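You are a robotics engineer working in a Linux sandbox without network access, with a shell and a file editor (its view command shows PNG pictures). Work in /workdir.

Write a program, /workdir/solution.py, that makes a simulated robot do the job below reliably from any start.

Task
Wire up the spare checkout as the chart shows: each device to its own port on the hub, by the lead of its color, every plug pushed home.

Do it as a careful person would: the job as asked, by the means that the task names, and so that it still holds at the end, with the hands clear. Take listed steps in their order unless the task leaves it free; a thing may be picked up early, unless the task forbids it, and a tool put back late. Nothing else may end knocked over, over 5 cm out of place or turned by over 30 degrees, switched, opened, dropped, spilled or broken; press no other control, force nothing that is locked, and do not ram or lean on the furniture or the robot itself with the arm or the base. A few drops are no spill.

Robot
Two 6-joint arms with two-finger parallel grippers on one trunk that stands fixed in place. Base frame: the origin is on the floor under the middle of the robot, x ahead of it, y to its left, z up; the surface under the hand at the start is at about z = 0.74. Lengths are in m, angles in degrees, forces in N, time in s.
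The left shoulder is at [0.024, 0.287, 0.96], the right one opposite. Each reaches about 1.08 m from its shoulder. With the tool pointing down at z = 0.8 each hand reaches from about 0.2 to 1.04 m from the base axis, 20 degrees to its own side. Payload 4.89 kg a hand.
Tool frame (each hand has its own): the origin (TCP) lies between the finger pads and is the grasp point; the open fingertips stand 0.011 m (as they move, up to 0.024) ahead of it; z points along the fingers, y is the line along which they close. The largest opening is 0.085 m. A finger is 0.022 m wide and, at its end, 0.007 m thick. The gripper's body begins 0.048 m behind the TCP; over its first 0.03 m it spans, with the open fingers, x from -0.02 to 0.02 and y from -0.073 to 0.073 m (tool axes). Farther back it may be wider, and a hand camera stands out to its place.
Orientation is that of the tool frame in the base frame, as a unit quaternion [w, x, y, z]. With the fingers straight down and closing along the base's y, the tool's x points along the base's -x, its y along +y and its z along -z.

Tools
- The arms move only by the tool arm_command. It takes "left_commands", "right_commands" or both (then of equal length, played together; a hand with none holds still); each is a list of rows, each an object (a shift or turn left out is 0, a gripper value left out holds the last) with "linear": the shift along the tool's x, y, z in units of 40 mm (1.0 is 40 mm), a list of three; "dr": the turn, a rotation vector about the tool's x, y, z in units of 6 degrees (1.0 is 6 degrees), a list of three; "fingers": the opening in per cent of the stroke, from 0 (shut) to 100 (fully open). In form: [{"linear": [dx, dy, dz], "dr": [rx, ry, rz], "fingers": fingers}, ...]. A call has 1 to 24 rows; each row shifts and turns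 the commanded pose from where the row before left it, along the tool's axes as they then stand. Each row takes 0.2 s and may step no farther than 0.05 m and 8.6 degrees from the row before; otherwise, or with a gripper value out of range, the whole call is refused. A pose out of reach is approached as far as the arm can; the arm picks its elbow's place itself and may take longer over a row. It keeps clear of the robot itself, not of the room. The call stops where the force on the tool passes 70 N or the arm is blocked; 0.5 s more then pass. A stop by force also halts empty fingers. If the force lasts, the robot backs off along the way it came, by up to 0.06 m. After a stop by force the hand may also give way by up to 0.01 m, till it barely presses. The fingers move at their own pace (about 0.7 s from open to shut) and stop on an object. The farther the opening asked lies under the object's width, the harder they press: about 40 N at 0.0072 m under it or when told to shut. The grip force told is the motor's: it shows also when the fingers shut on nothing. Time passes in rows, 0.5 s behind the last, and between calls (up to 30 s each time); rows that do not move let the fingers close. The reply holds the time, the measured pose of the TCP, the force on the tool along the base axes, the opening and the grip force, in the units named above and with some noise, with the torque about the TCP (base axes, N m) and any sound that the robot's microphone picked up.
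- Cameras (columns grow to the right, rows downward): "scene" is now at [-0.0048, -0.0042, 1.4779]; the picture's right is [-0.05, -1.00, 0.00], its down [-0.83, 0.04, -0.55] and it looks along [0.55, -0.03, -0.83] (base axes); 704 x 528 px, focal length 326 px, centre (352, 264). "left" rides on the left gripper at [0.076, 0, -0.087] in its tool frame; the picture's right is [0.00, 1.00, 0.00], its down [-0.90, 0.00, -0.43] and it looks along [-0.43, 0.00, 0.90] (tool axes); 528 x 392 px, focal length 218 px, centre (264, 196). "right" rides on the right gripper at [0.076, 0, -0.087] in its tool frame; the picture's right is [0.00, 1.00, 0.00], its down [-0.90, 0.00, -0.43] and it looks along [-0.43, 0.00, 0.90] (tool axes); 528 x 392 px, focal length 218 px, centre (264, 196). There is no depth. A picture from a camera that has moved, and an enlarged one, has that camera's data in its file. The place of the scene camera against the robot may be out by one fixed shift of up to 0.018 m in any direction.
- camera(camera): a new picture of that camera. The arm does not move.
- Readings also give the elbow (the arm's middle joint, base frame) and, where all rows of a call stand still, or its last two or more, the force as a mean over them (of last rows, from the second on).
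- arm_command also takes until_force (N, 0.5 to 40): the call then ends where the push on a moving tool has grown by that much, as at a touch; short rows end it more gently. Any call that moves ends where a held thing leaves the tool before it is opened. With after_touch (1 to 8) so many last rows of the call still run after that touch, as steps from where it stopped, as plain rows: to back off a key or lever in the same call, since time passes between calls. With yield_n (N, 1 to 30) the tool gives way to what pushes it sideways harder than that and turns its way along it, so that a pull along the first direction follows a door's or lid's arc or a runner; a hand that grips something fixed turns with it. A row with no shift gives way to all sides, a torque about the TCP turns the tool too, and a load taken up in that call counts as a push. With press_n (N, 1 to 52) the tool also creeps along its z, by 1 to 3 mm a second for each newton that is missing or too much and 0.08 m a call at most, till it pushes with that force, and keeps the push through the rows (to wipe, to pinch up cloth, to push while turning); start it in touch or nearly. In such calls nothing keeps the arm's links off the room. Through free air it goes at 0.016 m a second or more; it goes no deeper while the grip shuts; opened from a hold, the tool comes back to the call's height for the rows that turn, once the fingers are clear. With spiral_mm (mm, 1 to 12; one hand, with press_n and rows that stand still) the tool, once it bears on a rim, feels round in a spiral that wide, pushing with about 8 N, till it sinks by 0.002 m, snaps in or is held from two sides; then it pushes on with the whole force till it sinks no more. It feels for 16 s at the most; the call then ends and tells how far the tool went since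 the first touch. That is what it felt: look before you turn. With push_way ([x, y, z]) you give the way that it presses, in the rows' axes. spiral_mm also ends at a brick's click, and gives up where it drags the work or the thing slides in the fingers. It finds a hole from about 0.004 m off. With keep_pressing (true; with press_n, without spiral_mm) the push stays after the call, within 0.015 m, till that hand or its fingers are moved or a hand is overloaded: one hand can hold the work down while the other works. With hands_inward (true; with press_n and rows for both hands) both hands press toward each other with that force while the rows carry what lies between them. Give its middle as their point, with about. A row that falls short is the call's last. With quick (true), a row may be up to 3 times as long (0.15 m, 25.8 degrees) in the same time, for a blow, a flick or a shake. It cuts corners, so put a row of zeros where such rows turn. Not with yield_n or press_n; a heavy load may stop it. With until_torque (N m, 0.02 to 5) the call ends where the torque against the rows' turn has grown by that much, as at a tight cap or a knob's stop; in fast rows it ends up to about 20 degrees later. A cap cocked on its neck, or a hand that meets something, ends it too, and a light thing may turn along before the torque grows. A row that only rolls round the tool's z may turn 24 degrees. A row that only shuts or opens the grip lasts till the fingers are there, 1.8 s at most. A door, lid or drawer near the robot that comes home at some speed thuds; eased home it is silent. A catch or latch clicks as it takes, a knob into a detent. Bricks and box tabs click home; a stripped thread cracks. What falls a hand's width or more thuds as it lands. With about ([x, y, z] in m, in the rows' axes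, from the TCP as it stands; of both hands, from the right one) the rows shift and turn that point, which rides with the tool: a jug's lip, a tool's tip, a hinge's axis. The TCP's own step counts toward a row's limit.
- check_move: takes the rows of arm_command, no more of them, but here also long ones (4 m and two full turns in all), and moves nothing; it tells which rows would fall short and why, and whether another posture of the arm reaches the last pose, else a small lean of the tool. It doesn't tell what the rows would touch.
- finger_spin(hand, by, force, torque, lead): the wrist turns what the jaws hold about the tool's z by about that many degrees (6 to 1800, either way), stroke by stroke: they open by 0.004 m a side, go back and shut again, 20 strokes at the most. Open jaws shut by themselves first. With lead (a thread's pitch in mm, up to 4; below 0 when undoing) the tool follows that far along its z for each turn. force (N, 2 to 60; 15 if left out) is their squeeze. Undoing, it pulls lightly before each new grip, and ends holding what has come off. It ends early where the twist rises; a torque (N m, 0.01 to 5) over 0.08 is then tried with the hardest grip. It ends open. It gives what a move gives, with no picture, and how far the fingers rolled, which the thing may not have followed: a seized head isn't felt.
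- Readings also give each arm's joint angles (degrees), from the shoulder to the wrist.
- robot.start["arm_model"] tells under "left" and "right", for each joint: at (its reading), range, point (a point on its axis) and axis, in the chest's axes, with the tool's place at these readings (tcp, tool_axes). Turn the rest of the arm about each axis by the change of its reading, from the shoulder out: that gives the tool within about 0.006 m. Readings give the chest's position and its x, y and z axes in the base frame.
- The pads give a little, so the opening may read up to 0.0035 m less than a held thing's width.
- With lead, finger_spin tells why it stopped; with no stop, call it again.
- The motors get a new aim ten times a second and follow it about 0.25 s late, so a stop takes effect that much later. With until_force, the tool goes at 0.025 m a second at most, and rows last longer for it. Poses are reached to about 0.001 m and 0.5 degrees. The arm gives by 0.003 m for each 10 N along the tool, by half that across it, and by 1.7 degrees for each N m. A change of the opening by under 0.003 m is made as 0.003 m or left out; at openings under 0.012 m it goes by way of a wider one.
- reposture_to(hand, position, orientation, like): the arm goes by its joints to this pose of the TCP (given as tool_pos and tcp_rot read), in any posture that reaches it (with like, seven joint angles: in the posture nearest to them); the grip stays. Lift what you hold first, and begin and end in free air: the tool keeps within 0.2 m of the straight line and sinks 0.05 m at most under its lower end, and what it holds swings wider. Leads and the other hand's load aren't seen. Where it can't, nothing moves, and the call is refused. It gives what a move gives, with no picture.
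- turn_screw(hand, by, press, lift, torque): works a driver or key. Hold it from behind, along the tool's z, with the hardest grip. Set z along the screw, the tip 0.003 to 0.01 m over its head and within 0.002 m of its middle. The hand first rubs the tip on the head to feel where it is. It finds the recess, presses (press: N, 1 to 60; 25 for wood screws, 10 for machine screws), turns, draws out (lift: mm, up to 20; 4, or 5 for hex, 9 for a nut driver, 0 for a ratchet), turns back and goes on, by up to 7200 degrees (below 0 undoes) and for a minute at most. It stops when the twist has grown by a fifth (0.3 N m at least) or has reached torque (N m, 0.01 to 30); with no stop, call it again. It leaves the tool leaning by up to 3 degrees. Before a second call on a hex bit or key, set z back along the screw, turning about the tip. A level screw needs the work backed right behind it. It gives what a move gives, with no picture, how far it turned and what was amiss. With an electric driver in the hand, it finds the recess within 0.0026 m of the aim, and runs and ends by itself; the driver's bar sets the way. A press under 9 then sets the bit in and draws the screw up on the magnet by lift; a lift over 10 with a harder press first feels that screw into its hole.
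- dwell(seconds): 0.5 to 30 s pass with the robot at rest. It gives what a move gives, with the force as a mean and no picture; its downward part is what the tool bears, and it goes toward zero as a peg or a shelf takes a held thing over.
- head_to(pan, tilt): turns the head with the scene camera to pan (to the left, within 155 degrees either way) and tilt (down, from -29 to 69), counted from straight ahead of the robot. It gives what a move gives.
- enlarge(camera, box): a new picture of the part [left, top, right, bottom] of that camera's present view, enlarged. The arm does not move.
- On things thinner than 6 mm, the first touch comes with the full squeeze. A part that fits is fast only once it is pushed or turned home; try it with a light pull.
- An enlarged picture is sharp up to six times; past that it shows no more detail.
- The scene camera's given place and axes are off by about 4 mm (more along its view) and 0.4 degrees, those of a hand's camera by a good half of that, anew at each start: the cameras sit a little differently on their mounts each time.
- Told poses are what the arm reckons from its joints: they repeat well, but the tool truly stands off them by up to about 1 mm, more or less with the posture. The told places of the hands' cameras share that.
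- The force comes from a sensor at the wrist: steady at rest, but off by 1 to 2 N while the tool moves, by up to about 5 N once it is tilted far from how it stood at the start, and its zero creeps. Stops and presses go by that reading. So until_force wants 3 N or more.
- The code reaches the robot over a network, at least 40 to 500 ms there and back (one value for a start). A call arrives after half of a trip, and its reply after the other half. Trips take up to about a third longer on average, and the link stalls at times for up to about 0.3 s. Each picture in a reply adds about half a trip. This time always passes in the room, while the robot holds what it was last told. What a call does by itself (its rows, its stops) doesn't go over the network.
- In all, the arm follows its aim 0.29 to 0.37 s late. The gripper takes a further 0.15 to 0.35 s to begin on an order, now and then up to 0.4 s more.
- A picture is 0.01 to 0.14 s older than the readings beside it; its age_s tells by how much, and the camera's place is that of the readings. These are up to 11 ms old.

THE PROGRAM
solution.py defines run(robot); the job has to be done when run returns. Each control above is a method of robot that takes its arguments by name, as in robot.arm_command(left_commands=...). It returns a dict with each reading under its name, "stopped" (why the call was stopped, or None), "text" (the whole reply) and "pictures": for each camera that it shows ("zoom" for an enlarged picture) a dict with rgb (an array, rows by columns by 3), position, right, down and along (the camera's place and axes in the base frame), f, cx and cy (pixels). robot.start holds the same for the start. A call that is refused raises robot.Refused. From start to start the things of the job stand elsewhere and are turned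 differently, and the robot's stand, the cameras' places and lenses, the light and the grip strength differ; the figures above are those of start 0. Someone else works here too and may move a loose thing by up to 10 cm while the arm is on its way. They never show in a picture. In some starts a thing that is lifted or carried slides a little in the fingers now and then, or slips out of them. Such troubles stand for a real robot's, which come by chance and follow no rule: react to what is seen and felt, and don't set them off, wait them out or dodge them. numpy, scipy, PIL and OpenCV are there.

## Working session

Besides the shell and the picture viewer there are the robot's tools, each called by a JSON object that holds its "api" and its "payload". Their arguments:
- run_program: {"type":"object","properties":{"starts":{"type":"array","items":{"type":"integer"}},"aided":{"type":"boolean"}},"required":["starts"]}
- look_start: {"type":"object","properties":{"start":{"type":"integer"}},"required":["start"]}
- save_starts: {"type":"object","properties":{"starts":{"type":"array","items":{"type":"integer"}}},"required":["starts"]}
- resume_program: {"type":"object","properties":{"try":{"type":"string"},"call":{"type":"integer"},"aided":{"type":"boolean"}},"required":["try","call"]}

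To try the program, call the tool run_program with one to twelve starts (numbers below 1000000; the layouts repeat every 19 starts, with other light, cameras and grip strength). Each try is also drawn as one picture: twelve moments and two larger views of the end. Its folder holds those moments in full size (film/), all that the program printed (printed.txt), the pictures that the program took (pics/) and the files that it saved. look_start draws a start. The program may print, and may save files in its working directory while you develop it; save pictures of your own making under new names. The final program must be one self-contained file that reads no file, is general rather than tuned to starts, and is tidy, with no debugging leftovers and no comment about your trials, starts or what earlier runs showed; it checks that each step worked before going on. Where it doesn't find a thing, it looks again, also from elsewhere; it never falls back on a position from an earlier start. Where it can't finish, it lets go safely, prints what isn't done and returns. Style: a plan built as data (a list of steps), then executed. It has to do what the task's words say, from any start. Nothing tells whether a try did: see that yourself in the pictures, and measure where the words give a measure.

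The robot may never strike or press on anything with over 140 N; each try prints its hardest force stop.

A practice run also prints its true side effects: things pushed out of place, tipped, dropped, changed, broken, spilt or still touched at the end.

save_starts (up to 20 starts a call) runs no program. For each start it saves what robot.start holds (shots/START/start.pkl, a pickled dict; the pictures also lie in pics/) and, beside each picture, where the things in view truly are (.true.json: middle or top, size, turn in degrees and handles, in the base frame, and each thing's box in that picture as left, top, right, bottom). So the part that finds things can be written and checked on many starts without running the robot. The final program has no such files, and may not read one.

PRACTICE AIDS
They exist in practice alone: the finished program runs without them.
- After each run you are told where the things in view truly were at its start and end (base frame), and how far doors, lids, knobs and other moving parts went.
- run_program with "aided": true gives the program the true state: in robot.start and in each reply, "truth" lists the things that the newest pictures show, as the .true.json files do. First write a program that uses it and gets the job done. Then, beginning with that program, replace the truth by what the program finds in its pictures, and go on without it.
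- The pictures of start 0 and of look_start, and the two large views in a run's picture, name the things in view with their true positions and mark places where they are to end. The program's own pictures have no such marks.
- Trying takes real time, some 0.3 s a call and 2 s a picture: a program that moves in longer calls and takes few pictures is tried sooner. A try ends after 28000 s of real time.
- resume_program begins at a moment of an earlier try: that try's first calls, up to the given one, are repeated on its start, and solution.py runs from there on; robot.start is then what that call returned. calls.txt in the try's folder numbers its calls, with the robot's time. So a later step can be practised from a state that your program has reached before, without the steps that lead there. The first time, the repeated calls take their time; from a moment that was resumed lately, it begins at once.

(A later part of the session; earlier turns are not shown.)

View /workdir/dev/a.png

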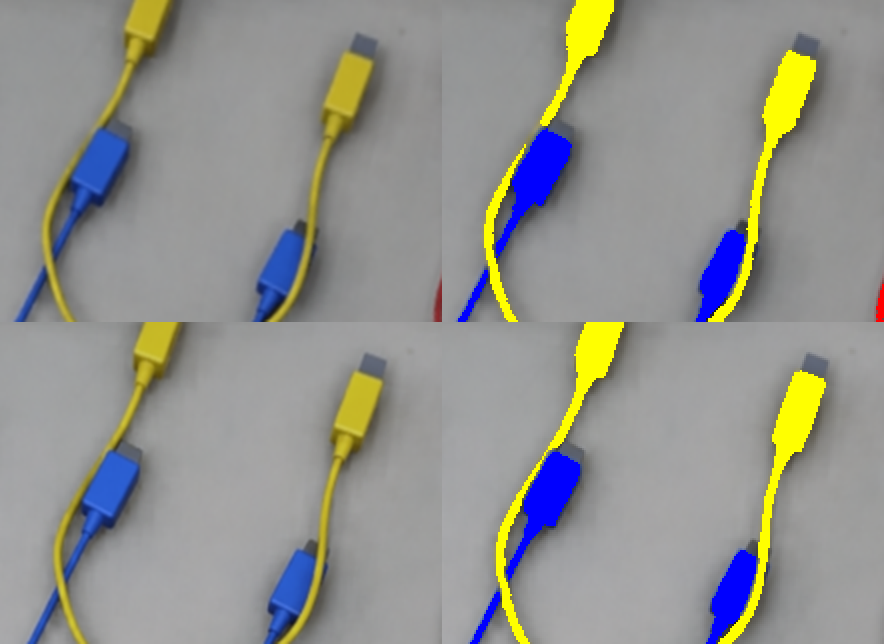

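{"api": "run_program", "payload": {"starts": [62,58,65,67,72,68,69,73,61,63,70,71]}}

```text
start 62: the program ran to its end; ended at 474 s after 434 calls; force stops 0; side effects: none; picture: runs/016_start62/film.png
truly, at the start (base frame, m): green lead middle [0.366, 0.143, 0.743]; green plug middle [0.455, 0.064, 0.746], turned -105.0 degrees; green plug middle [0.483, 0.165, 0.746], turned -105.0 degrees; blue lead middle [0.309, -0.014, 0.743]; blue plug middle [0.379, -0.111, 0.746], turned -118.0 degrees; blue plug middle [0.428, -0.019, 0.746], turned -118.0 degrees; yellow lead middle [0.386, -0.055, 0.748]; yellow plug middle [0.503, -0.043, 0.747], turned -110.0 degrees; yellow plug middle [0.467, -0.141, 0.747], turned -110.0 degrees; red lead middle [0.365, -0.243, 0.743]; red plug middle [0.479, -0.206, 0.746], turned -98.0 degrees; red plug middle [0.465, -0.309, 0.746], turned -98.0 degrees; wiring chart middle [0.807, 0.06, 0.873], turned -96.0 degrees; gumball refill jar middle [0.828, 0.41, 0.815], turned -102.0 degrees; globe middle [0.548, 0.505, 0.788], turned 90.0 degrees
truly, at the end (base frame, m): green lead middle [0.438, 0.157, 0.755]; green plug middle [0.532, 0.049, 0.772], turned -90.0 degrees; green plug middle [0.532, 0.265, 0.772], turned -90.0 degrees; blue lead middle [0.429, 0.069, 0.755]; blue plug middle [0.532, 0.003, 0.772], turned -90.0 degrees; blue plug middle [0.532, 0.146, 0.772], turned -90.0 degrees; yellow lead middle [0.445, -0.083, 0.76]; yellow plug middle [0.534, -0.043, 0.772], turned -90.0 degrees; yellow plug middle [0.535, -0.188, 0.772], turned -90.0 degrees; red lead middle [0.437, -0.196, 0.758]; red plug middle [0.532, -0.089, 0.772], turned -90.0 degrees; red plug middle [0.533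, -0.303, 0.772], turned -90.0 degrees; machine lid middle [0.398, 0.48, 0.755], turned 90.0 degrees; globe middle [0.548, 0.505, 0.788], turned 90.0 degrees; lock knob middle [0.463, 0.61, 0.75], turned 90.0 degrees; sealing ring middle [0.343, 0.615, 0.746], turned 90.0 degrees
Done: all eight plugs are home.

start 58: the program ran to its end; ended at 564 s after 430 calls; force stops 0; side effects: none; picture: runs/016_start58/film.png
truly, at the start (base frame, m): green lead middle [0.319, 0.15, 0.742]; green plug middle [0.406, 0.065, 0.746], turned -108.0 degrees; green plug middle [0.436, 0.169, 0.747], turned -110.0 degrees; blue lead middle [0.445, 0.191, 0.743]; blue plug middle [0.525, 0.102, 0.746], turned -112.0 degrees; blue plug middle [0.564, 0.199, 0.746], turned -112.0 degrees; yellow lead middle [0.371, -0.088, 0.743]; yellow plug middle [0.489, -0.059, 0.747], turned -102.0 degrees; yellow plug middle [0.467, -0.161, 0.747], turned -102.0 degrees; red lead middle [0.434, -0.376, 0.743]; red plug middle [0.509, -0.283, 0.746], turned -65.0 degrees; red plug middle [0.553, -0.377, 0.746], turned -65.0 degrees; wiring chart middle [0.848, -0.121, 0.873], turned -97.0 degrees; globe middle [0.598, 0.505, 0.788], turned 90.0 degrees; machine lid middle [0.448, 0.48, 0.755], turned 90.0 degrees
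truly, at the end (base frame, m): green lead middle [0.488, 0.157, 0.755]; green plug middle [0.582, 0.049, 0.772], turned -90.0 degrees; green plug middle [0.582, 0.265, 0.772], turned -90.0 degrees; blue lead middle [0.479, 0.076, 0.755]; blue plug middle [0.582, 0.003, 0.772], turned -90.0 degrees; blue plug middle [0.582, 0.146, 0.772], turned -90.0 degrees; yellow lead middle [0.479, -0.115, 0.755]; yellow plug middle [0.584, -0.043, 0.772], turned -90.0 degrees; yellow plug middle [0.584, -0.188, 0.772], turned -90.0 degrees; red lead middle [0.487, -0.196, 0.758]; red plug middle [0.582, -0.089, 0.772], turned -90.0 degrees; red plug middle [0.582, -0.303, 0.772], turned -90.0 degrees; machine lid middle [0.448, 0.48, 0.755], turned 90.0 degrees; globe middle [0.598, 0.505, 0.788], turned 90.0 degrees; sealing ring middle [0.393, 0.615, 0.746], turned 90.0 degrees; lock knob middle [0.513, 0.61, 0.75], turned 90.0 degrees
Done: all eight plugs are home.

start 65: the program ran to its end; ended at 527 s after 469 calls; force stops 0; side effects: none; picture: runs/016_start65/film.png
truly, at the start (base frame, m): green lead middle [0.388, 0.204, 0.743]; green plug middle [0.482, 0.13, 0.746], turned -102.0 degrees; green plug middle [0.504, 0.232, 0.746], turned -103.0 degrees; blue lead middle [0.39, 0.058, 0.744]; blue plug middle [0.475, -0.024, 0.746], turned -107.0 degrees; blue plug middle [0.508, 0.075, 0.746], turned -108.0 degrees; yellow lead middle [0.379, -0.031, 0.743]; yellow plug middle [0.483, 0.023, 0.747], turned -94.0 degrees; yellow plug middle [0.493, -0.084, 0.747], turned -90.0 degrees; red lead middle [0.347, -0.316, 0.743]; red plug middle [0.463, -0.288, 0.746], turned -102.0 degrees; red plug middle [0.441, -0.39, 0.746],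 turned -102.0 degrees; wiring chart middle [0.84, -0.124, 0.873], turned -94.0 degrees; globe middle [0.598, 0.455, 0.788], turned 90.0 degrees; machine lid middle [0.448, 0.43, 0.755], turned 90.0 degrees
truly, at the end (base frame, m): green lead middle [0.487, 0.107, 0.758]; green plug middle [0.582, -0.001, 0.772], turned -90.0 degrees; green plug middle [0.582, 0.215, 0.772], turned -89.0 degrees; blue lead middle [0.479, 0.025, 0.755]; blue plug middle [0.582, -0.047, 0.772], turned -90.0 degrees; blue plug middle [0.582, 0.096, 0.772], turned -90.0 degrees; yellow lead middle [0.48, -0.157, 0.755]; yellow plug middle [0.584, -0.093, 0.772], turned -90.0 degrees; yellow plug middle [0.584, -0.238, 0.772], turned -90.0 degrees; red lead middle [0.487, -0.247, 0.757]; red plug middle [0.582, -0.139, 0.772], turned -89.0 degrees; red plug middle [0.582, -0.353, 0.772], turned -90.0 degrees; machine lid middle [0.448, 0.43, 0.755], turned 90.0 degrees; globe middle [0.598, 0.455, 0.788], turned 90.0 degrees; sealing ring middle [0.393, 0.565, 0.746], turned 90.0 degrees; lock knob middle [0.513, 0.56, 0.75], turned 90.0 degrees
connect: the hand has no room at the blue plug
Done: all eight plugs are home.

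start 67: the program ran to its end; ended at 540 s after 471 calls; force stops 0; side effects: none; picture: runs/016_start67/film.png
truly, at the start (base frame, m): green lead middle [0.346, 0.083, 0.74]; green plug middle [0.465, 0.076, 0.746], turned -68.0 degrees; green plug middle [0.425, 0.172, 0.746], turned -67.0 degrees; blue lead middle [0.495, 0.045, 0.743]; blue plug middle [0.605, -0.001, 0.746], turned -87.0 degrees; blue plug middle [0.599, 0.103, 0.746], turned -87.0 degrees; yellow lead middle [0.412, -0.062, 0.743]; yellow plug middle [0.53, -0.037, 0.747], turned -103.0 degrees; yellow plug middle [0.506, -0.138, 0.747], turned -103.0 degrees; red lead middle [0.478, -0.268, 0.743]; red plug middle [0.574, -0.197, 0.746], turned -79.0 degrees; red plug middle [0.594, -0.299, 0.746], turned -79.0 degrees; globe middle [0.648, 0.505, 0.788], turned 90.0 degrees; gumball refill jar middle [0.928, 0.41, 0.815], turned -102.0 degrees; machine lid middle [0.498, 0.48, 0.755], turned 90.0 degrees; wiring chart middle [0.909, -0.073, 0.873], turned -87.0 degrees
truly, at the end (base frame, m): green lead middle [0.537, 0.157, 0.758]; green plug middle [0.632, 0.049, 0.772], turned -90.0 degrees; green plug middle [0.632, 0.265, 0.772], turned -90.0 degrees; blue lead middle [0.529, 0.074, 0.755]; blue plug middle [0.632, 0.003, 0.772], turned -90.0 degrees; blue plug middle [0.632, 0.146, 0.772], turned -90.0 degrees; yellow lead middle [0.529, -0.115, 0.755]; yellow plug middle [0.634, -0.043, 0.772], turned -90.0 degrees; yellow plug middle [0.635, -0.188, 0.772], turned -90.0 degrees; red lead middle [0.537, -0.196, 0.755]; red plug middle [0.632, -0.089, 0.772], turned -90.0 degrees; red plug middle [0.632, -0.302, 0.772], turned -91.0 degrees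; machine lid middle [0.498, 0.48, 0.755], turned 90.0 degrees; globe middle [0.648, 0.505, 0.788], turned 90.0 degrees; sealing ring middle [0.443, 0.615, 0.746], turned 90.0 degrees; lock knob middle [0.563, 0.61, 0.75], turned 90.0 degrees
connect: another cord lies on the yellow plug
Done: all eight plugs are home.

start 72: the program ran to its end; ended at 562 s after 425 calls; force stops 0; side effects: none; picture: runs/016_start72/film.png
truly, at the start (base frame, m): green lead middle [0.362, 0.194, 0.744]; green plug middle [0.48, 0.183, 0.746], turned -71.0 degrees; green plug middle [0.446, 0.281, 0.746], turned -69.0 degrees; blue lead middle [0.344, 0.128, 0.743]; blue plug middle [0.41, 0.029, 0.746], turned -121.0 degrees; blue plug middle [0.464, 0.117, 0.746], turned -119.0 degrees; yellow lead middle [0.358, -0.099, 0.743]; yellow plug middle [0.477, -0.08, 0.747], turned -107.0 degrees; yellow plug middle [0.447, -0.18, 0.747], turned -107.0 degrees; red lead middle [0.374, -0.261, 0.743]; red plug middle [0.493, -0.26, 0.746], turned -115.0 degrees; red plug middle [0.448, -0.354, 0.746], turned -115.0 degrees; wiring chart middle [0.795, -0.07, 0.873], turned -95.0 degrees
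truly, at the end (base frame, m): green lead middle [0.438, 0.157, 0.757]; green plug middle [0.532, 0.049, 0.772], turned -90.0 degrees; green plug middle [0.532, 0.265, 0.772], turned -90.0 degrees; blue lead middle [0.45, 0.06, 0.757]; blue plug middle [0.532, 0.003, 0.772], turned -90.0 degrees; blue plug middle [0.532, 0.146, 0.772], turned -89.0 degrees; yellow lead middle [0.429, -0.116, 0.755]; yellow plug middle [0.534, -0.043, 0.772], turned -90.0 degrees; yellow plug middle [0.534, -0.188, 0.772], turned -90.0 degrees; red lead middle [0.436, -0.197, 0.758]; red plug middle [0.532, -0.09, 0.772], turned -88.0 degrees; red plug middle [0.532, -0.303, 0.772], turned -90.0 degrees; machine lid middle [0.398, 0.48, 0.755], turned 90.0 degrees; globe middle [0.548, 0.505, 0.788], turned 90.0 degrees; lock knob middle [0.463, 0.61, 0.75], turned 90.0 degrees; sealing ring middle [0.343, 0.615, 0.746], turned 90.0 degrees
Done: all eight plugs are home.

start 68: the program ran to its end; ended at 474 s after 441 calls; force stops 0; side effects: none; picture: runs/016_start68/film.png
truly, at the start (base frame, m): green lead middle [0.322, 0.311, 0.743]; green plug middle [0.394, 0.216, 0.746], turned -117.0 degrees; green plug middle [0.441, 0.308, 0.746], turned -117.0 degrees; blue lead middle [0.291, 0.065, 0.743]; blue plug middle [0.403, 0.025, 0.746], turned -84.0 degrees; blue plug middle [0.392, 0.128, 0.746], turned -84.0 degrees; yellow lead middle [0.33, -0.2, 0.743]; yellow plug middle [0.429, -0.13, 0.747], turned -80.0 degrees; yellow plug middle [0.446, -0.233, 0.747], turned -80.0 degrees; red lead middle [0.256, -0.293, 0.744]; red plug middle [0.347, -0.216, 0.746], turned -76.0 degrees; red plug middle [0.373, -0.317, 0.746], turned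 -76.0 degrees; gumball refill jar middle [0.778, 0.41, 0.815], turned -102.0 degrees; globe middle [0.498, 0.505, 0.788], turned 90.0 degrees; wiring chart middle [0.744, -0.099, 0.873], turned -92.0 degrees; center rod middle [0.533, 0.625, 0.799], turned 90.0 degrees
truly, at the end (base frame, m): green lead middle [0.387, 0.157, 0.758]; green plug middle [0.482, 0.049, 0.772], turned -90.0 degrees; green plug middle [0.482, 0.265, 0.772], turned -89.0 degrees; blue lead middle [0.379, 0.074, 0.755]; blue plug middle [0.482, 0.003, 0.772], turned -90.0 degrees; blue plug middle [0.482, 0.146, 0.772], turned -90.0 degrees; yellow lead middle [0.379, -0.116, 0.755]; yellow plug middle [0.484, -0.043, 0.772], turned -90.0 degrees; yellow plug middle [0.485, -0.188, 0.772], turned -90.0 degrees; red lead middle [0.387, -0.196, 0.758]; red plug middle [0.482, -0.089, 0.772], turned -90.0 degrees; red plug middle [0.483, -0.303, 0.772], turned -90.0 degrees; globe middle [0.498, 0.505, 0.788], turned 90.0 degrees; machine lid middle [0.348, 0.48, 0.755], turned 90.0 degrees; center rod middle [0.533, 0.625, 0.799], turned 90.0 degrees; lock knob middle [0.413, 0.61, 0.75], turned 90.0 degrees
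Done: all eight plugs are home.

start 69: the program ran to its end; ended at 571 s after 438 calls; force stops 0; side effects: none; picture: runs/016_start69/film.png
truly, at the start (base frame, m): green lead middle [0.3, 0.07, 0.744]; green plug middle [0.418, 0.062, 0.746], turned -65.0 degrees; green plug middle [0.38, 0.158, 0.746], turned -69.0 degrees; blue lead middle [0.347, 0.068, 0.743]; blue plug middle [0.452, 0.009, 0.746], turned -91.0 degrees; blue plug middle [0.456, 0.119, 0.746], turned -92.0 degrees; yellow lead middle [0.365, -0.113, 0.743]; yellow plug middle [0.461, -0.04, 0.747], turned -79.0 degrees; yellow plug middle [0.482, -0.142, 0.747], turned -79.0 degrees; red lead middle [0.373, -0.321, 0.743]; red plug middle [0.481, -0.27, 0.746], turned -90.0 degrees; red plug middle [0.48, -0.374, 0.746], turned -90.0 degrees; wiring chart middle [0.793, -0.113, 0.873], turned -90.0 degrees; globe middle [0.548, 0.505, 0.788], turned 90.0 degrees; gumball refill jar middle [0.828, 0.41, 0.815], turned -102.0 degrees; machine lid middle [0.398, 0.48, 0.755], turned 90.0 degrees
truly, at the end (base frame, m): green lead middle [0.437, 0.157, 0.758]; green plug middle [0.532, 0.049, 0.772], turned -90.0 degrees; green plug middle [0.532, 0.265, 0.772], turned -90.0 degrees; blue lead middle [0.429, 0.074, 0.755]; blue plug middle [0.532, 0.003, 0.772], turned -90.0 degrees; blue plug middle [0.532, 0.146, 0.772], turned -90.0 degrees; yellow lead middle [0.429, -0.115, 0.755]; yellow plug middle [0.534, -0.043, 0.772], turned -90.0 degrees; yellow plug middle [0.534, -0.188, 0.772], turned -90.0 degrees; red lead middle [0.437, -0.196, 0.758]; red plug middle [0.532, -0.089, 0.772], turned -90.0 degrees; red plug middle [0.532, -0.303, 0.772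], turned -90.0 degrees; machine lid middle [0.398, 0.48, 0.755], turned 90.0 degrees; globe middle [0.548, 0.505, 0.788], turned 90.0 degrees; lock knob middle [0.463, 0.61, 0.75], turned 90.0 degrees; sealing ring middle [0.343, 0.615, 0.746], turned 90.0 degrees
Done: all eight plugs are home.

start 73: the program ran to its end; ended at 434 s after 426 calls; force stops 0; side effects: none; picture: runs/016_start73/film.png
truly, at the start (base frame, m): green lead middle [0.311, 0.119, 0.744]; green plug middle [0.415, 0.049, 0.746], turned -101.0 degrees; green plug middle [0.419, 0.159, 0.746], turned -99.0 degrees; blue lead middle [0.377, 0.027, 0.743]; blue plug middle [0.494, 0.006, 0.746], turned -75.0 degrees; blue plug middle [0.467, 0.106, 0.746], turned -76.0 degrees; yellow lead middle [0.337, -0.089, 0.743]; yellow plug middle [0.447, -0.039, 0.747], turned -91.0 degrees; yellow plug middle [0.445, -0.143, 0.747], turned -91.0 degrees; red lead middle [0.354, -0.316, 0.743]; red plug middle [0.447, -0.241, 0.746], turned -77.0 degrees; red plug middle [0.47, -0.343, 0.746], turned -77.0 degrees; wiring chart middle [0.82, 0.062, 0.873], turned -88.0 degrees
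truly, at the end (base frame, m): green lead middle [0.437, 0.158, 0.758]; green plug middle [0.532, 0.049, 0.772], turned -90.0 degrees; green plug middle [0.532, 0.265, 0.772], turned -89.0 degrees; blue lead middle [0.429, 0.073, 0.755]; blue plug middle [0.532, 0.003, 0.772], turned -90.0 degrees; blue plug middle [0.532, 0.146, 0.772], turned -90.0 degrees; yellow lead middle [0.429, -0.115, 0.755]; yellow plug middle [0.534, -0.043, 0.772], turned -90.0 degrees; yellow plug middle [0.535, -0.188, 0.772], turned -90.0 degrees; red lead middle [0.437, -0.195, 0.758]; red plug middle [0.532, -0.089, 0.772], turned -90.0 degrees; red plug middle [0.532, -0.303, 0.772], turned -91.0 degrees; machine lid middle [0.398, 0.48, 0.755], turned 90.0 degrees; globe middle [0.548, 0.505, 0.788], turned 90.0 degrees; lock knob middle [0.463, 0.61, 0.75], turned 90.0 degrees; sealing ring middle [0.343, 0.615, 0.746], turned 90.0 degrees
Done: all eight plugs are home.

start 61: the program ran to its end; ended at 542 s after 428 calls; force stops 0; side effects: none; picture: runs/016_start61/film.png
truly, at the start (base frame, m): green lead middle [0.282, -0.038, 0.743]; green plug middle [0.405, -0.046, 0.746], turned -70.0 degrees; green plug middle [0.356, 0.051, 0.746], turned -69.0 degrees; blue lead middle [0.379, -0.083, 0.743]; blue plug middle [0.498, -0.087, 0.746], turned -66.0 degrees; blue plug middle [0.456, 0.008, 0.746], turned -67.0 degrees; yellow lead middle [0.37, -0.216, 0.743]; yellow plug middle [0.464, -0.139, 0.747], turned -76.0 degrees; yellow plug middle [0.488, -0.241, 0.747], turned -77.0 degrees; red lead middle [0.316, -0.317, 0.744]; red plug middle [0.394, -0.226, 0.746], turned -67.0 degrees; red plug middle [0.435, -0.322, 0.746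], turned -66.0 degrees; globe middle [0.548, 0.405, 0.788], turned 90.0 degrees; wiring chart middle [0.802, -0.178, 0.873], turned -88.0 degrees
truly, at the end (base frame, m): green lead middle [0.437, 0.056, 0.757]; green plug middle [0.532, -0.051, 0.772], turned -90.0 degrees; green plug middle [0.532, 0.165, 0.772], turned -90.0 degrees; blue lead middle [0.429, -0.026, 0.755]; blue plug middle [0.532, -0.097, 0.772], turned -90.0 degrees; blue plug middle [0.532, 0.046, 0.772], turned -90.0 degrees; yellow lead middle [0.429, -0.214, 0.755]; yellow plug middle [0.534, -0.143, 0.772], turned -90.0 degrees; yellow plug middle [0.534, -0.288, 0.772], turned -90.0 degrees; red lead middle [0.437, -0.297, 0.758]; red plug middle [0.532, -0.189, 0.772], turned -90.0 degrees; red plug middle [0.532, -0.403, 0.772], turned -90.0 degrees; globe middle [0.548, 0.405, 0.788], turned 90.0 degrees; machine lid middle [0.398, 0.38, 0.755], turned 90.0 degrees; lock knob middle [0.463, 0.51, 0.75], turned 90.0 degrees; sealing ring middle [0.343, 0.515, 0.746], turned 90.0 degrees
Done: all eight plugs are home.

start 63: the program ran to its end; ended at 526 s after 436 calls; force stops 0; side effects: none; picture: runs/016_start63/film.png
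truly, at the start (base frame, m): green lead middle [0.298, 0.226, 0.743]; green plug middle [0.41, 0.186, 0.746], turned -84.0 degrees; green plug middle [0.399, 0.289, 0.746], turned -84.0 degrees; blue lead middle [0.371, 0.09, 0.743]; blue plug middle [0.472, 0.027, 0.746], turned -96.0 degrees; blue plug middle [0.483, 0.13, 0.746], turned -96.0 degrees; yellow lead middle [0.321, -0.043, 0.743]; yellow plug middle [0.397, 0.051, 0.747], turned -64.0 degrees; yellow plug middle [0.442, -0.042, 0.747], turned -64.0 degrees; red lead middle [0.267, -0.15, 0.742]; red plug middle [0.381, -0.117, 0.746], turned -100.0 degrees; red plug middle [0.364, -0.22, 0.746], turned -100.0 degrees; gumball refill jar middle [0.828, 0.41, 0.815], turned -102.0 degrees; globe middle [0.548, 0.505, 0.788], turned 90.0 degrees; wiring chart middle [0.826, 0.06, 0.873], turned -89.0 degrees; center rod middle [0.583, 0.625, 0.799], turned 90.0 degrees
truly, at the end (base frame, m): green lead middle [0.437, 0.157, 0.758]; green plug middle [0.532, 0.049, 0.772], turned -90.0 degrees; green plug middle [0.532, 0.265, 0.772], turned -90.0 degrees; blue lead middle [0.429, 0.075, 0.755]; blue plug middle [0.532, 0.003, 0.772], turned -90.0 degrees; blue plug middle [0.532, 0.146, 0.772], turned -90.0 degrees; yellow lead middle [0.429, -0.116, 0.755]; yellow plug middle [0.534, -0.043, 0.772], turned -90.0 degrees; yellow plug middle [0.535, -0.188, 0.772], turned -90.0 degrees; red lead middle [0.437, -0.196, 0.755]; red plug middle [0.532, -0.089, 0.772], turned -90.0 degrees; red plug middle [0.533, -0.303, 0.772], turned -90.0 degrees; machine lid middle [0.398, 0.48, 0.755], turned 90.0 degrees; globe middle [0.548, 0.505, 0.788], turned 90.0 degrees; lock knob middle [0.463,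 0.61, 0.75], turned 90.0 degrees; sealing ring middle [0.343, 0.615, 0.746], turned 90.0 degrees
Done: all eight plugs are home.

start 70: the program ran to its end; ended at 515 s after 436 calls; force stops 0; side effects: none; picture: runs/016_start70/film.png
truly, at the start (base frame, m): green lead middle [0.361, 0.269, 0.743]; green plug middle [0.462, 0.205, 0.746], turned -97.0 degrees; green plug middle [0.474, 0.308, 0.746], turned -97.0 degrees; blue lead middle [0.388, 0.052, 0.743]; blue plug middle [0.499, 0.008, 0.746], turned -85.0 degrees; blue plug middle [0.491, 0.112, 0.746], turned -86.0 degrees; yellow lead middle [0.385, -0.018, 0.744]; yellow plug middle [0.486, 0.049, 0.747], turned -81.0 degrees; yellow plug middle [0.5, -0.054, 0.747], turned -84.0 degrees; red lead middle [0.346, -0.225, 0.743]; red plug middle [0.464, -0.21, 0.746], turned -108.0 degrees; red plug middle [0.431, -0.308, 0.746], turned -108.0 degrees; wiring chart middle [0.802, 0.037, 0.873], turned -91.0 degrees; globe middle [0.548, 0.505, 0.788], turned 90.0 degrees; gumball refill jar middle [0.828, 0.41, 0.815], turned -102.0 degrees; machine lid middle [0.398, 0.48, 0.755], turned 90.0 degrees
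truly, at the end (base frame, m): green lead middle [0.437, 0.157, 0.758]; green plug middle [0.532, 0.049, 0.772], turned -90.0 degrees; green plug middle [0.532, 0.265, 0.772], turned -90.0 degrees; blue lead middle [0.429, 0.074, 0.755]; blue plug middle [0.532, 0.003, 0.772], turned -90.0 degrees; blue plug middle [0.532, 0.146, 0.772], turned -90.0 degrees; yellow lead middle [0.429, -0.116, 0.755]; yellow plug middle [0.534, -0.043, 0.772], turned -90.0 degrees; yellow plug middle [0.534, -0.188, 0.772], turned -90.0 degrees; red lead middle [0.437, -0.196, 0.755]; red plug middle [0.532, -0.089, 0.772], turned -90.0 degrees; red plug middle [0.532, -0.303, 0.772], turned -91.0 degrees; machine lid middle [0.398, 0.48, 0.755], turned 90.0 degrees; globe middle [0.548, 0.505, 0.788], turned 90.0 degrees; lock knob middle [0.463, 0.61, 0.75], turned 90.0 degrees; sealing ring middle [0.343, 0.615, 0.746], turned 90.0 degrees
Done: all eight plugs are home.

start 71: the program ran to its end; ended at 503 s after 444 calls; force stops 0; side effects: none; picture: runs/016_start71/film.png
truly, at the start (base frame, m): green lead middle [0.426, 0.161, 0.743]; green plug middle [0.501, 0.072, 0.746], turned -108.0 degrees; green plug middle [0.548, 0.172, 0.746], turned -112.0 degrees; blue lead middle [0.369, 0.07, 0.744]; blue plug middle [0.481, 0.025, 0.746], turned -86.0 degrees; blue plug middle [0.47, 0.133, 0.746], turned -86.0 degrees; yellow lead middle [0.405, -0.112, 0.743]; yellow plug middle [0.497, -0.033, 0.747], turned -75.0 degrees; yellow plug middle [0.524, -0.134, 0.747], turned -75.0 degrees; red lead middle [0.36, -0.235, 0.743]; red plug middle [0.474, -0.201, 0.746], turned -99.0 degrees; red plug middle [0.457, -0.304, 0.746], turned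 -99.0 degrees; globe middle [0.598, 0.505, 0.788], turned 90.0 degrees; machine lid middle [0.448, 0.48, 0.755], turned 90.0 degrees; wiring chart middle [0.881, 0.08, 0.873], turned -89.0 degrees
truly, at the end (base frame, m): green lead middle [0.488, 0.157, 0.755]; green plug middle [0.582, 0.049, 0.772], turned -90.0 degrees; green plug middle [0.582, 0.265, 0.772], turned -90.0 degrees; blue lead middle [0.479, 0.074, 0.755]; blue plug middle [0.582, 0.003, 0.772], turned -90.0 degrees; blue plug middle [0.582, 0.146, 0.772], turned -90.0 degrees; yellow lead middle [0.479, -0.115, 0.755]; yellow plug middle [0.584, -0.043, 0.772], turned -90.0 degrees; yellow plug middle [0.584, -0.188, 0.772], turned -90.0 degrees; red lead middle [0.487, -0.196, 0.758]; red plug middle [0.582, -0.089, 0.772], turned -90.0 degrees; red plug middle [0.582, -0.303, 0.772], turned -90.0 degrees; machine lid middle [0.448, 0.48, 0.755], turned 90.0 degrees; globe middle [0.598, 0.505, 0.788], turned 90.0 degrees; sealing ring middle [0.393, 0.615, 0.746], turned 90.0 degrees; lock knob middle [0.513, 0.61, 0.75], turned 90.0 degrees
Done: all eight plugs are home.
```

```bash
cd /workdir; cat dev/build.sh; dev/build.sh final; wc -l solution.py; sed -n 1,420p solution.py
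```

```text
#!/bin/bash
cd /workdir/dev
if [ "$1" = final ]; then cat p1_vision.py p2_find.py p3_hand.py p4_job.py | grep -v '#DBG' > ../solution.py
else cat p1_vision.py p2_find.py p3_hand.py p4_job.py dbg.py $1 > ../solution.py; fi
python -m py_compile ../solution.py && wc -l ../solution.py; rm -rf ../__pycache__
1113 ../solution.py
1113 solution.py
"""Wire up the spare checkout: each device to its port on the hub, by the lead of its colour.

A device's port and its port on the hub both carry a frame in the colour of the lead that the
chart draws between them. The program finds the frames and the plugs, builds a plan of steps,
and runs it. Lengths are in m, angles in degrees, forces in N.
"""
import contextlib
import functools
import itertools
from collections import deque, namedtuple
from dataclasses import dataclass

import cv2
import numpy as np
from scipy import ndimage
from scipy.optimize import least_squares
from scipy.spatial.distance import cdist
from scipy.spatial.transform import Rotation

# ---------------------------------------------------------------- the things and the robot

TABLE_Z = 0.7405
PORT_HEIGHT = 0.032
FRAME_HALF = np.array([0.01603, 0.01451])
FRAME_LINE = 0.00263
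CORD_LENGTH, CORD_THICKNESS = 0.335, 0.004
BODY_ROUNDING = 0.002
BOOT_LENGTH = 0.011
BOOT_RADII = (0.0044, 0.0027)

# body: the plug's length, width and height; tip: the length of the part that goes into the port;
# hue, saturation, contrast: how the colour shows in a picture whose table is balanced to grey.
Lead = namedtuple('Lead', 'body tip hue saturation contrast')
LEADS = {
    'green': Lead((0.0298, 0.0178, 0.012), 0.008, 140, 0.33, (-0.8, 1, -0.2)),
    'blue': Lead((0.0298, 0.0178, 0.012), 0.008, 222, 0.56, (-0.7, -0.3, 1)),
    'yellow': Lead((0.0298, 0.0158, 0.014), 0.012, 55, 0.40, (0.5, 0.5, -1)),
    'red': Lead((0.0298, 0.0208, 0.012), 0.008, 0, 0.45, (1, -0.5, -0.5)),
}

CAMERA_PLACE = np.array([0.0755, 0.0, -0.0873])
CAMERA_AXES = np.array([[0.0, 1.0, 0.0], [-0.9026, 0.0, -0.4305], [-0.4305, 0.0, 0.9026]])
HAND_FOCAL, HAND_PICTURE = 217.6, np.array([528, 392])

# Edges of a fully open finger as its hand's camera sees them, in mm along the tool's axes.
FINGER_INSIDE = (5.0, 43.0, -2.0)
FINGER_EDGES = (
    ((-11.0, 42.6, -12.0), (-11.0, 42.6, 4.0)),
    ((-6.0, 42.6, 10.8), (5.0, 42.6, 10.8)),
    ((11.0, 43.5, 6.9), (11.0, 47.5, 6.9)),
    ((11.0, 48.85, 5.0), (11.0, 48.85, -1.0)),
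    ((11.0, 52.45, -17.5), (11.0, 52.45, -26.0)),
)

FINGER_BOX = (114, 150, 414, 373)
PAD_END, PAD_HALF, FINGER_THICKNESS, STROKE = 0.0235, 0.011, 0.008, 0.085
KNUCKLE, CAMERA_CORNER = (0.02, 0.065, -0.048), (0.1, 0.025, -0.087)

# ---------------------------------------------------------------- how the work is done

ROW_SECONDS, TURN_SPEED = 0.2, 35
FREE_SPEED, CARRY_SPEED, FEEL_SPEED = 0.2, 0.08, 0.015
PARK_PLACE = np.array([0.42, 0.38, 1.07])
WORK_CENTRE, WORK_HALF = np.array([0.58, -0.05, TABLE_Z]), np.array([0.22, 0.5])
PATTERN_HALF, TRACE_STEP = 0.036, 0.004
TILT, LEAST_TILT, MOST_TILT = 15, 8, 35
GRIP_PLAY, PINCH_OPENING = 0.009, 0.018
HOVER_Z, CARRY_Z = TABLE_Z + 0.055, TABLE_Z + 0.054
PUSH_STEP, MOST_PUSH, JAM_PUSH = 0.0015, 56, 13
SIDE_GIVE, ARM_GIVE = 0.0001, 0.00018
SEATED_GAP = 0.0022
ATTEMPTS, ROUNDS = 4, 4

UP = np.array([0.0, 0.0, 1.0])


class Trouble(Exception):
    """A step did not work; the plan may try it again."""


class Cramped(Trouble):
    """A plug lies where the fingers cannot take it, and has to be drawn out first."""


# ---------------------------------------------------------------- geometry

class Pose:
    """A place and an orientation. A plug's and a port's x axis points into the device."""

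    def __init__(self, place=(0, 0, 0), axes=np.eye(3)):
        self.place, self.axes = np.array(place, float), np.array(axes, float)

    @classmethod
    def level(cls, place, yaw=0.0):
        return cls(place, Rotation.from_euler('z', yaw, degrees=True).as_matrix())

    @classmethod
    def step(cls, six):
        return cls(six[:3], Rotation.from_rotvec(six[3:], degrees=True).as_matrix())

    def __matmul__(self, other):
        return Pose(self.apply(other.place), self.axes @ other.axes)

    def apply(self, points):
        return np.asarray(points) @ self.axes.T + self.place

    def inverse(self):
        return Pose(-self.axes.T @ self.place, self.axes.T)

    def shifted(self, shift):
        return Pose(self.place + shift, self.axes)

    def ahead(self, distance):
        return self.shifted(distance * self.axes[:, 0])

    def to(self, other):
        """The shift and the rotation vector that lead to the other pose, in this pose's axes."""
        between = self.inverse() @ other
        return np.r_[between.place, Rotation.from_matrix(between.axes).as_rotvec(degrees=True)]

    @property
    def yaw(self):
        return np.degrees(np.arctan2(self.axes[1, 0], self.axes[0, 0]))

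    @property
    def rise(self):
        """How far the x axis points up."""
        return np.degrees(np.arcsin(self.axes[2, 0]))


def leaning(place, tilt):
    """A tool that points down and forward by tilt, with its camera behind it."""
    turn = Rotation.from_euler('y', -tilt, degrees=True).as_matrix()
    return Pose(place, turn @ np.diag([-1.0, 1.0, -1.0]))


def unit(vectors):
    return vectors / np.maximum(np.linalg.norm(vectors, axis=-1, keepdims=True), 1e-12)


# ---------------------------------------------------------------- pictures

def table_tint(picture):
    """The colour of the table, from a picture that shows more of it than of anything else."""
    pixels = cv2.blur(picture['rgb'], (3, 3)).reshape(-1, 3).astype(np.float32)
    pixels = pixels[(pixels.min(1) > 50) & (pixels.max(1) < 245)]
    return np.median(pixels / pixels.mean(1, keepdims=True), axis=0)


class View:
    """A picture with its camera, the colours balanced so that the table is grey."""

    def __init__(self, picture, tint, offset=(0, 0, 0)):
        left, _, right = np.linalg.svd([picture['right'], picture['down'], picture['along']])
        self.axes = left @ right
        self.origin = np.array(picture['position']) + np.array(offset) @ self.axes
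        self.focal = picture['f']
        self.centre = np.array([picture['cx'], picture['cy']]) - 0.5
        self.size = np.array(picture['rgb'].shape[1::-1])
        self.rgb = cv2.GaussianBlur(picture['rgb'].astype(np.float32), (0, 0), 0.8) / np.float32(tint)

    def project(self, points):
        local = (np.asarray(points) - self.origin) @ self.axes.T
        return self.focal * local[..., :2] / np.maximum(local[..., 2:], 1e-3) + self.centre

    def on_level(self, pixel, z):
        ray = np.r_[(pixel - self.centre) / self.focal, 1.0] @ self.axes
        return self.origin + ray * (z - self.origin[2]) / ray[2]

    def shows(self, pixels, margin=4):
        return np.all((pixels > margin) & (pixels < self.size - margin), axis=-1)

    def sample(self, layer, points):
        """The layer's values where a grid of points falls in the picture; 0 outside it."""
        return cv2.remap(layer, np.float32(self.project(points)), None, cv2.INTER_LINEAR)

    def strength(self, colour):
        return self.rgb @ np.float32(LEADS[colour].contrast)

    def purity(self, colour):
        """Like strength, but about the same in light and in shadow."""
        return 100 * self.strength(colour) / (self.rgb.max(2) + 15)

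    def mask(self, colour):
        lead = LEADS[colour]
        hue, saturation, value = cv2.split(cv2.cvtColor(self.rgb, cv2.COLOR_RGB2HSV))
        near = np.abs((hue - lead.hue + 180) % 360 - 180) < 26
        return np.float32(near & (saturation > lead.saturation) & (saturation * value > 16))

    def others(self, colour):
        return np.max([self.mask(other) for other in LEADS if other != colour], axis=0)


# ---------------------------------------------------------------- fitting a shape to a picture

def along_edges(view, pose, starts, ends, inside, spacing=4.0):
    """Points along a shape's edges, and their normals in the picture, away from inside."""
    first, last = view.project(pose.apply(starts)), view.project(pose.apply(ends))
    lengths = np.linalg.norm(last - first, axis=1)
    marks = np.arange(spacing / 2, lengths.sum(), spacing)
    edge = np.searchsorted(np.cumsum(lengths), marks)
    share = 1 - (np.cumsum(lengths)[edge] - marks) / lengths[edge]
    normals = unit(last - first)[:, ::-1] * [1, -1]
    normals *= np.sign(np.sum(normals * (first - view.project(pose.apply(inside))), axis=1))[:, None]
    return starts[edge] + share[:, None] * (ends - starts)[edge], normals[edge]


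def hull_of(view, pose, cloud):
    """The points of a convex part that make its outline in the picture, in their order."""
    return cloud[cv2.convexHull(np.float32(view.project(pose.apply(cloud))), returnPoints=False)[:, 0]]


def finger_outline(view, pose):
    sides = np.repeat([[1, 1, 1], [1, -1, 1]], len(FINGER_EDGES), axis=0) / 1000
    edges = np.tile(FINGER_EDGES, (2, 1, 1)) * sides[:, None]
    return along_edges(view, pose, edges[:, 0], edges[:, 1], FINGER_INSIDE * sides, spacing=2.0)


def frame_outline(view, pose):
    ring = np.array([[-1, -1], [1, -1], [1, 1], [-1, 1]])
    points, normals = [], []
    for half, sign in ((FRAME_HALF, 1), (FRAME_HALF - FRAME_LINE, -1)):
        corners = np.c_[np.zeros(4), ring * half]
        sides = np.roll(corners, -1, axis=0) - corners
        on_edge, outward = along_edges(view, pose, corners + 0.12 * sides, corners + 0.88 * sides, np.zeros(3))
        points.append(on_edge)
        normals.append(sign * outward)
    return np.vstack(points), np.vstack(normals)


def plug_parts(lead):
    """The body and the boot as clouds of points, about the middle of the body."""
    octant = unit(np.array([p for p in itertools.product(range(5), repeat=3) if max(p) == 4], float))
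    corner = np.array(lead.body) / 2 - BODY_ROUNDING + BODY_ROUNDING * octant
    body = np.vstack([corner * signs for signs in itertools.product((-1, 1), repeat=3)])
    angles = np.linspace(0, 2 * np.pi, 24, endpoint=False)
    ring = np.c_[np.zeros(24), np.cos(angles), np.sin(angles)]
    rear = np.array([-lead.body[0] / 2, 0, 0])
    boot = np.vstack([rear + ring * BOOT_RADII[0], rear - [BOOT_LENGTH, 0, 0] + ring * BOOT_RADII[1]])
    return body, boot


def plug_outline(lead, held):
    """The outline of a plug; the sides of a held one are lost in the pads' shadow."""
    parts = plug_parts(lead)

    def outline(view, pose):
        hulls = [hull_of(view, pose, part) for part in parts]
        points, normals = [], []
        for hull, other in zip(hulls, hulls[::-1]):
            on_edge, outward = along_edges(view, pose, hull, np.roll(hull, -1, axis=0), hull.mean(0))
            cover = np.float32(view.project(pose.apply(other)))
            free = [cv2.pointPolygonTest(cover, tuple(pixel), True) < -3
                    for pixel in view.project(pose.apply(on_edge))]
            free &= on_edge[:, 0] > -lead.body[0] / 2 - BOOT_LENGTH + 0.001
            if held:
                free &= np.abs(on_edge[:, 0]) > lead.body[0] / 2 - BODY_ROUNDING
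            points.append(on_edge[free])
            normals.append(outward[free])
        return np.vstack(points), np.vstack(normals)

    return outline


def find_edges(view, layer, pixels, normals, reach):
    """Where the layer falls most steeply along each normal, and whether that is a clear edge."""
    offsets = np.arange(-reach - 2, reach + 2.01, 0.25)
    lines = np.float32(pixels[:, None] + offsets[None, :, None] * normals[:, None])
    profile = ndimage.map_coordinates(layer, [lines[..., 1], lines[..., 0]], order=1, mode='nearest')
    fall = -4 * ndimage.gaussian_filter1d(profile, 3, axis=1, order=1, mode='nearest')
    peak = 8 + fall[:, 8:-8].argmax(1)
    before, best, after = (fall[np.arange(len(peak)), peak + k] for k in (-1, 0, 1))
    fine = np.clip(0.5 * (before - after) / np.minimum(before - 2 * best + after, -1e-6), -1, 1)
    edges = pixels + (offsets[peak] + 0.25 * fine)[:, None] * normals
    return edges, (best > 2.5) & (best >= np.maximum(before, after)) & view.shows(edges)


def fit_outline(view, coarse, fine, outline, guess, spread, reach):
    """Move a shape from its guessed pose till its outline lies on the picture's edges.

    spread tells how far the guess may be off along and about its own axes, reach how far (in m)
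    an edge is looked for at first. Gives the pose and the share of the outline that was matched.
    """
    spread = np.array(spread, float)
    state, matched = np.zeros(6), 0.0
    widest = reach * view.focal / np.linalg.norm(guess.place - view.origin)
    reaches = list(np.geomspace(max(widest, 4), 4, 6)) + [2.5, 2.5]
    for pixels_wide in reaches:
        pose = guess @ Pose.step(state * spread)
        points, normals = outline(view, pose)
        edges, clear = find_edges(view, coarse if pixels_wide > 3 else fine,
                                  view.project(pose.apply(points)), normals, pixels_wide)
        if clear.sum() < 12:
            return pose, 0.0
        scale = max(0.6, pixels_wide / 5)

        def misses(trial):
            seen = view.project((guess @ Pose.step(trial * spread)).apply(points))
            return np.sum((seen - edges) * normals, axis=1)[clear]

        def cost(trial):
            miss = misses(trial) / scale
            return np.r_[0.5 * np.sign(miss) * np.sqrt(np.log1p(miss ** 2)), trial]

        state = least_squares(cost, state, max_nfev=25).x
        matched = np.sum(np.abs(misses(state)) < 1.5) / len(points)
    pose = guess @ Pose.step(state * spread)
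    return pose, matched


def camera_offset(picture, tint):
    """How far a hand's camera sits off its told place (in its own axes), judged by the fingers."""
    mounted = dict(picture, position=CAMERA_PLACE, right=CAMERA_AXES[0], down=CAMERA_AXES[1], along=CAMERA_AXES[2])
    view = View(mounted, tint)
    darkness = -view.rgb.mean(2)
    tips = Pose()
    for reach in (0.008, 0.002):
        tips, matched = fit_outline(view, darkness, darkness, finger_outline, tips, [0.004] * 3 + [0.01] * 3, reach)
    return -CAMERA_AXES @ tips.place, matched


def fit_port(view, colour, guess, spread, reach):
    layer = view.strength(colour)
    return fit_outline(view, layer, layer, frame_outline, guess, spread, reach)


def fit_plug(view, colour, guess, spread, reach, held=False):
    return fit_outline(view, view.purity(colour), view.strength(colour), plug_outline(LEADS[colour], held),
                       guess, spread, reach)


# ---------------------------------------------------------------- searching a picture

def level_grid(centre, half, z):
    """Points 1 mm apart on a level rectangle."""
    xs, ys = (centre[k] + np.arange(-round(half[k] * 1000), round(half[k] * 1000) + 1) / 1000 for k in (0, 1))
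    return np.stack(np.broadcast_arrays(xs[:, None], ys[None], z), axis=-1)


def peaks(score, least, apart):
    """The cells of a score map's peaks, the highest first."""
    cells = np.argwhere((score > least) & (score == ndimage.maximum_filter(score, apart)))
    found = []
    for cell in sorted(map(tuple, cells), key=lambda cell: -score[cell]):
        if all(np.hypot(*np.subtract(cell, other)) > apart / 2 for other in found):
            found.append(cell)
    return found


def find_frames(view, centre, half):
    """For each colour the middles of its frames that face the robot, the clearest first."""
    grid = level_grid(centre, half, TABLE_Z + PORT_HEIGHT)
    contrasts = np.float32([lead.contrast for lead in LEADS.values()]).T
    sides = []
    for outward in np.array([[1, 0], [-1, 0], [0, 1], [0, -1]]):
        marks = [(FRAME_HALF - FRAME_LINE / 2) * outward + share * outward[::-1] for share in (-0.008, 0, 0.008)]
        inner, line, outer = (
            np.mean([view.sample(view.rgb, grid + np.r_[0, mark + step * outward]) for mark in marks], axis=0)
            @ contrasts for step in (-0.0045, 0, 0.0045))
        sides.append(line - np.maximum(inner, outer))
    scores = np.sort(sides, axis=0)[:2].mean(0)
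    found = {colour: [] for colour in LEADS}
    for cell in peaks(scores.max(2), 3.0, 41):
        found[list(LEADS)[scores[cell].argmax()]].append(grid[cell])
    return found


def plug_pattern(lead, yaw):
    """Weights that reward the colour on a plug's body and boot and punish it round about."""
    cells = level_grid((0, 0), (PATTERN_HALF, PATTERN_HALF), 0.0)
    x, y, _ = np.moveaxis(Pose.level((0, 0, 0), -yaw).apply(cells), -1, 0)
    outside = np.maximum(np.abs(x) - lead.body[0] / 2, np.abs(y) - lead.body[1] / 2)
    body = outside < -0.001
    around = (outside > 0.003) & (outside < 0.008) & ((x > 0) | (np.abs(y) > 0.006))
    ends = (np.abs(y) < 0.0025) & (outside > 0.004) & (outside < BOOT_LENGTH + 0.003)
    return np.float32(0.75 * body / body.sum() - around / around.sum() - 0.5 * np.sign(x) * ends / ends.sum())


def find_plugs(view, colour, centre, half):
    """The rough poses of the plugs of that colour that lie on the table, the clearest first."""
    lead = LEADS[colour]
    grid = level_grid(centre, np.add(half, 0.08), TABLE_Z + lead.body[2] / 2)
    seen = view.sample(view.mask(colour), grid)
    under_cords = ndimage.grey_closing(seen, 11) * ndimage.maximum_filter(view.sample(view.others(colour), grid), 5)
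    seen = np.maximum(seen, 0.8 * under_cords)
    bulky = ndimage.maximum_filter(ndimage.uniform_filter(seen, 51) > 0.75, 71)
    yaws = np.arange(-180, 180, 7.5)
    scores = np.array([cv2.filter2D(seen, -1, plug_pattern(lead, yaw)) for yaw in yaws])
    best = scores.max(0) * ~bulky * np.all(np.abs(grid[..., :2] - centre[:2]) < half, axis=-1)
    return [(Pose.level(grid[cell], yaws[scores[:, cell[0], cell[1]].argmax()]), best[cell])
            for cell in peaks(best, 0.58, 33)]


def covered(view, colour, plug):
    """The share of a plug's top that is hidden by cords of other colours."""
    length, width, height = LEADS[colour].body
    top = plug.apply(level_grid((0, 0), (length / 2 - 0.002, width / 2), height / 2))
    return view.sample(view.others(colour), top).mean()


def trace_cord(view, colour, plug):
    """Poses along a plug's cord, also where it runs under others. They point toward the plug."""
    seen = cv2.GaussianBlur(view.mask(colour) + 0.3 * view.others(colour), (0, 0), 1.0)
    turns, ray = np.arange(-40, 41, 4), np.outer(np.arange(2, 21), [-0.001, 0, 0])
    track = [Pose.level([*plug.ahead(-0.02).place[:2], TABLE_Z + CORD_THICKNESS / 2], plug.yaw)]
    while len(track) < 55:
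        ways = [Pose.level(track[-1].place, track[-1].yaw + turn) for turn in turns]
        scores = view.sample(seen, [way.apply(ray) for way in ways]).mean(1) - 0.002 * np.abs(turns)
        if scores.max() < 0.1:
            break
        track.append(ways[scores.argmax()].ahead(-TRACE_STEP))
    return [Pose.level(spot.place, np.degrees(np.arctan2(*(before.place - after.place)[1::-1])))
            for before, spot, after in zip(track, track[2:], track[4:])]


def free_spots(view, colour, plug):
    """Places where a plug's cord can be pinched, with their distances along it; the near and free ones first."""
    own, others, spots = view.mask(colour), view.others(colour), []
    square = level_grid((0, 0), (0.024, 0.024), 0)
    aside = np.abs(square[..., 1]) > 0.008
```

```bash
cd /workdir; python dev/stats.py 016 2>&1 | tail -40
```

```text
016_start65 connect t the red port of the device [0.08 0.46 0.02 -0.10 0.06 0.09] 0.8267 <25>
016_start72 check the the red port of the hub [-0.24 -0.56 0.04 0.05 -0.79 2.05] 1 <57>
after push 96
  mean [ 0.3   0.13  0.03 -0.02  0.06  0.13  0.93] 
  min  [-0.73 -0.44 -0.05 -0.44 -0.81 -0.28  0.83] 
  max  [1.22 0.74 0.12 0.52 0.84 0.54 0.97]
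check 96
  mean [ 0.13  0.1   0.03  0.01 -0.39  0.16  0.98] 
  min  [-0.4  -0.56 -0.02 -0.38 -1.35 -0.6   0.95] 
  max  [1.06 0.7  0.06 0.41 0.33 2.05 1.  ]
push: max, last depth, side, up, early, steps 96
  mean [18.24 -0.09  1.64  3.21  3.03 14.17] 
  min  [10.2  -1.06  0.29  1.5   0.   12.  ] 
  max  [33.6   0.89  2.86 17.4   9.3  18.  ]
in hand 202
  mean [-0.38  0.01  0.42  0.02  0.1  -0.05  0.97] 
  min  [-1.55 -1.16 -1.34 -2.13 -4.01 -1.09  0.77] 
  max  [6.57 1.59 2.71 1.19 4.67 0.69 1.  ]
```

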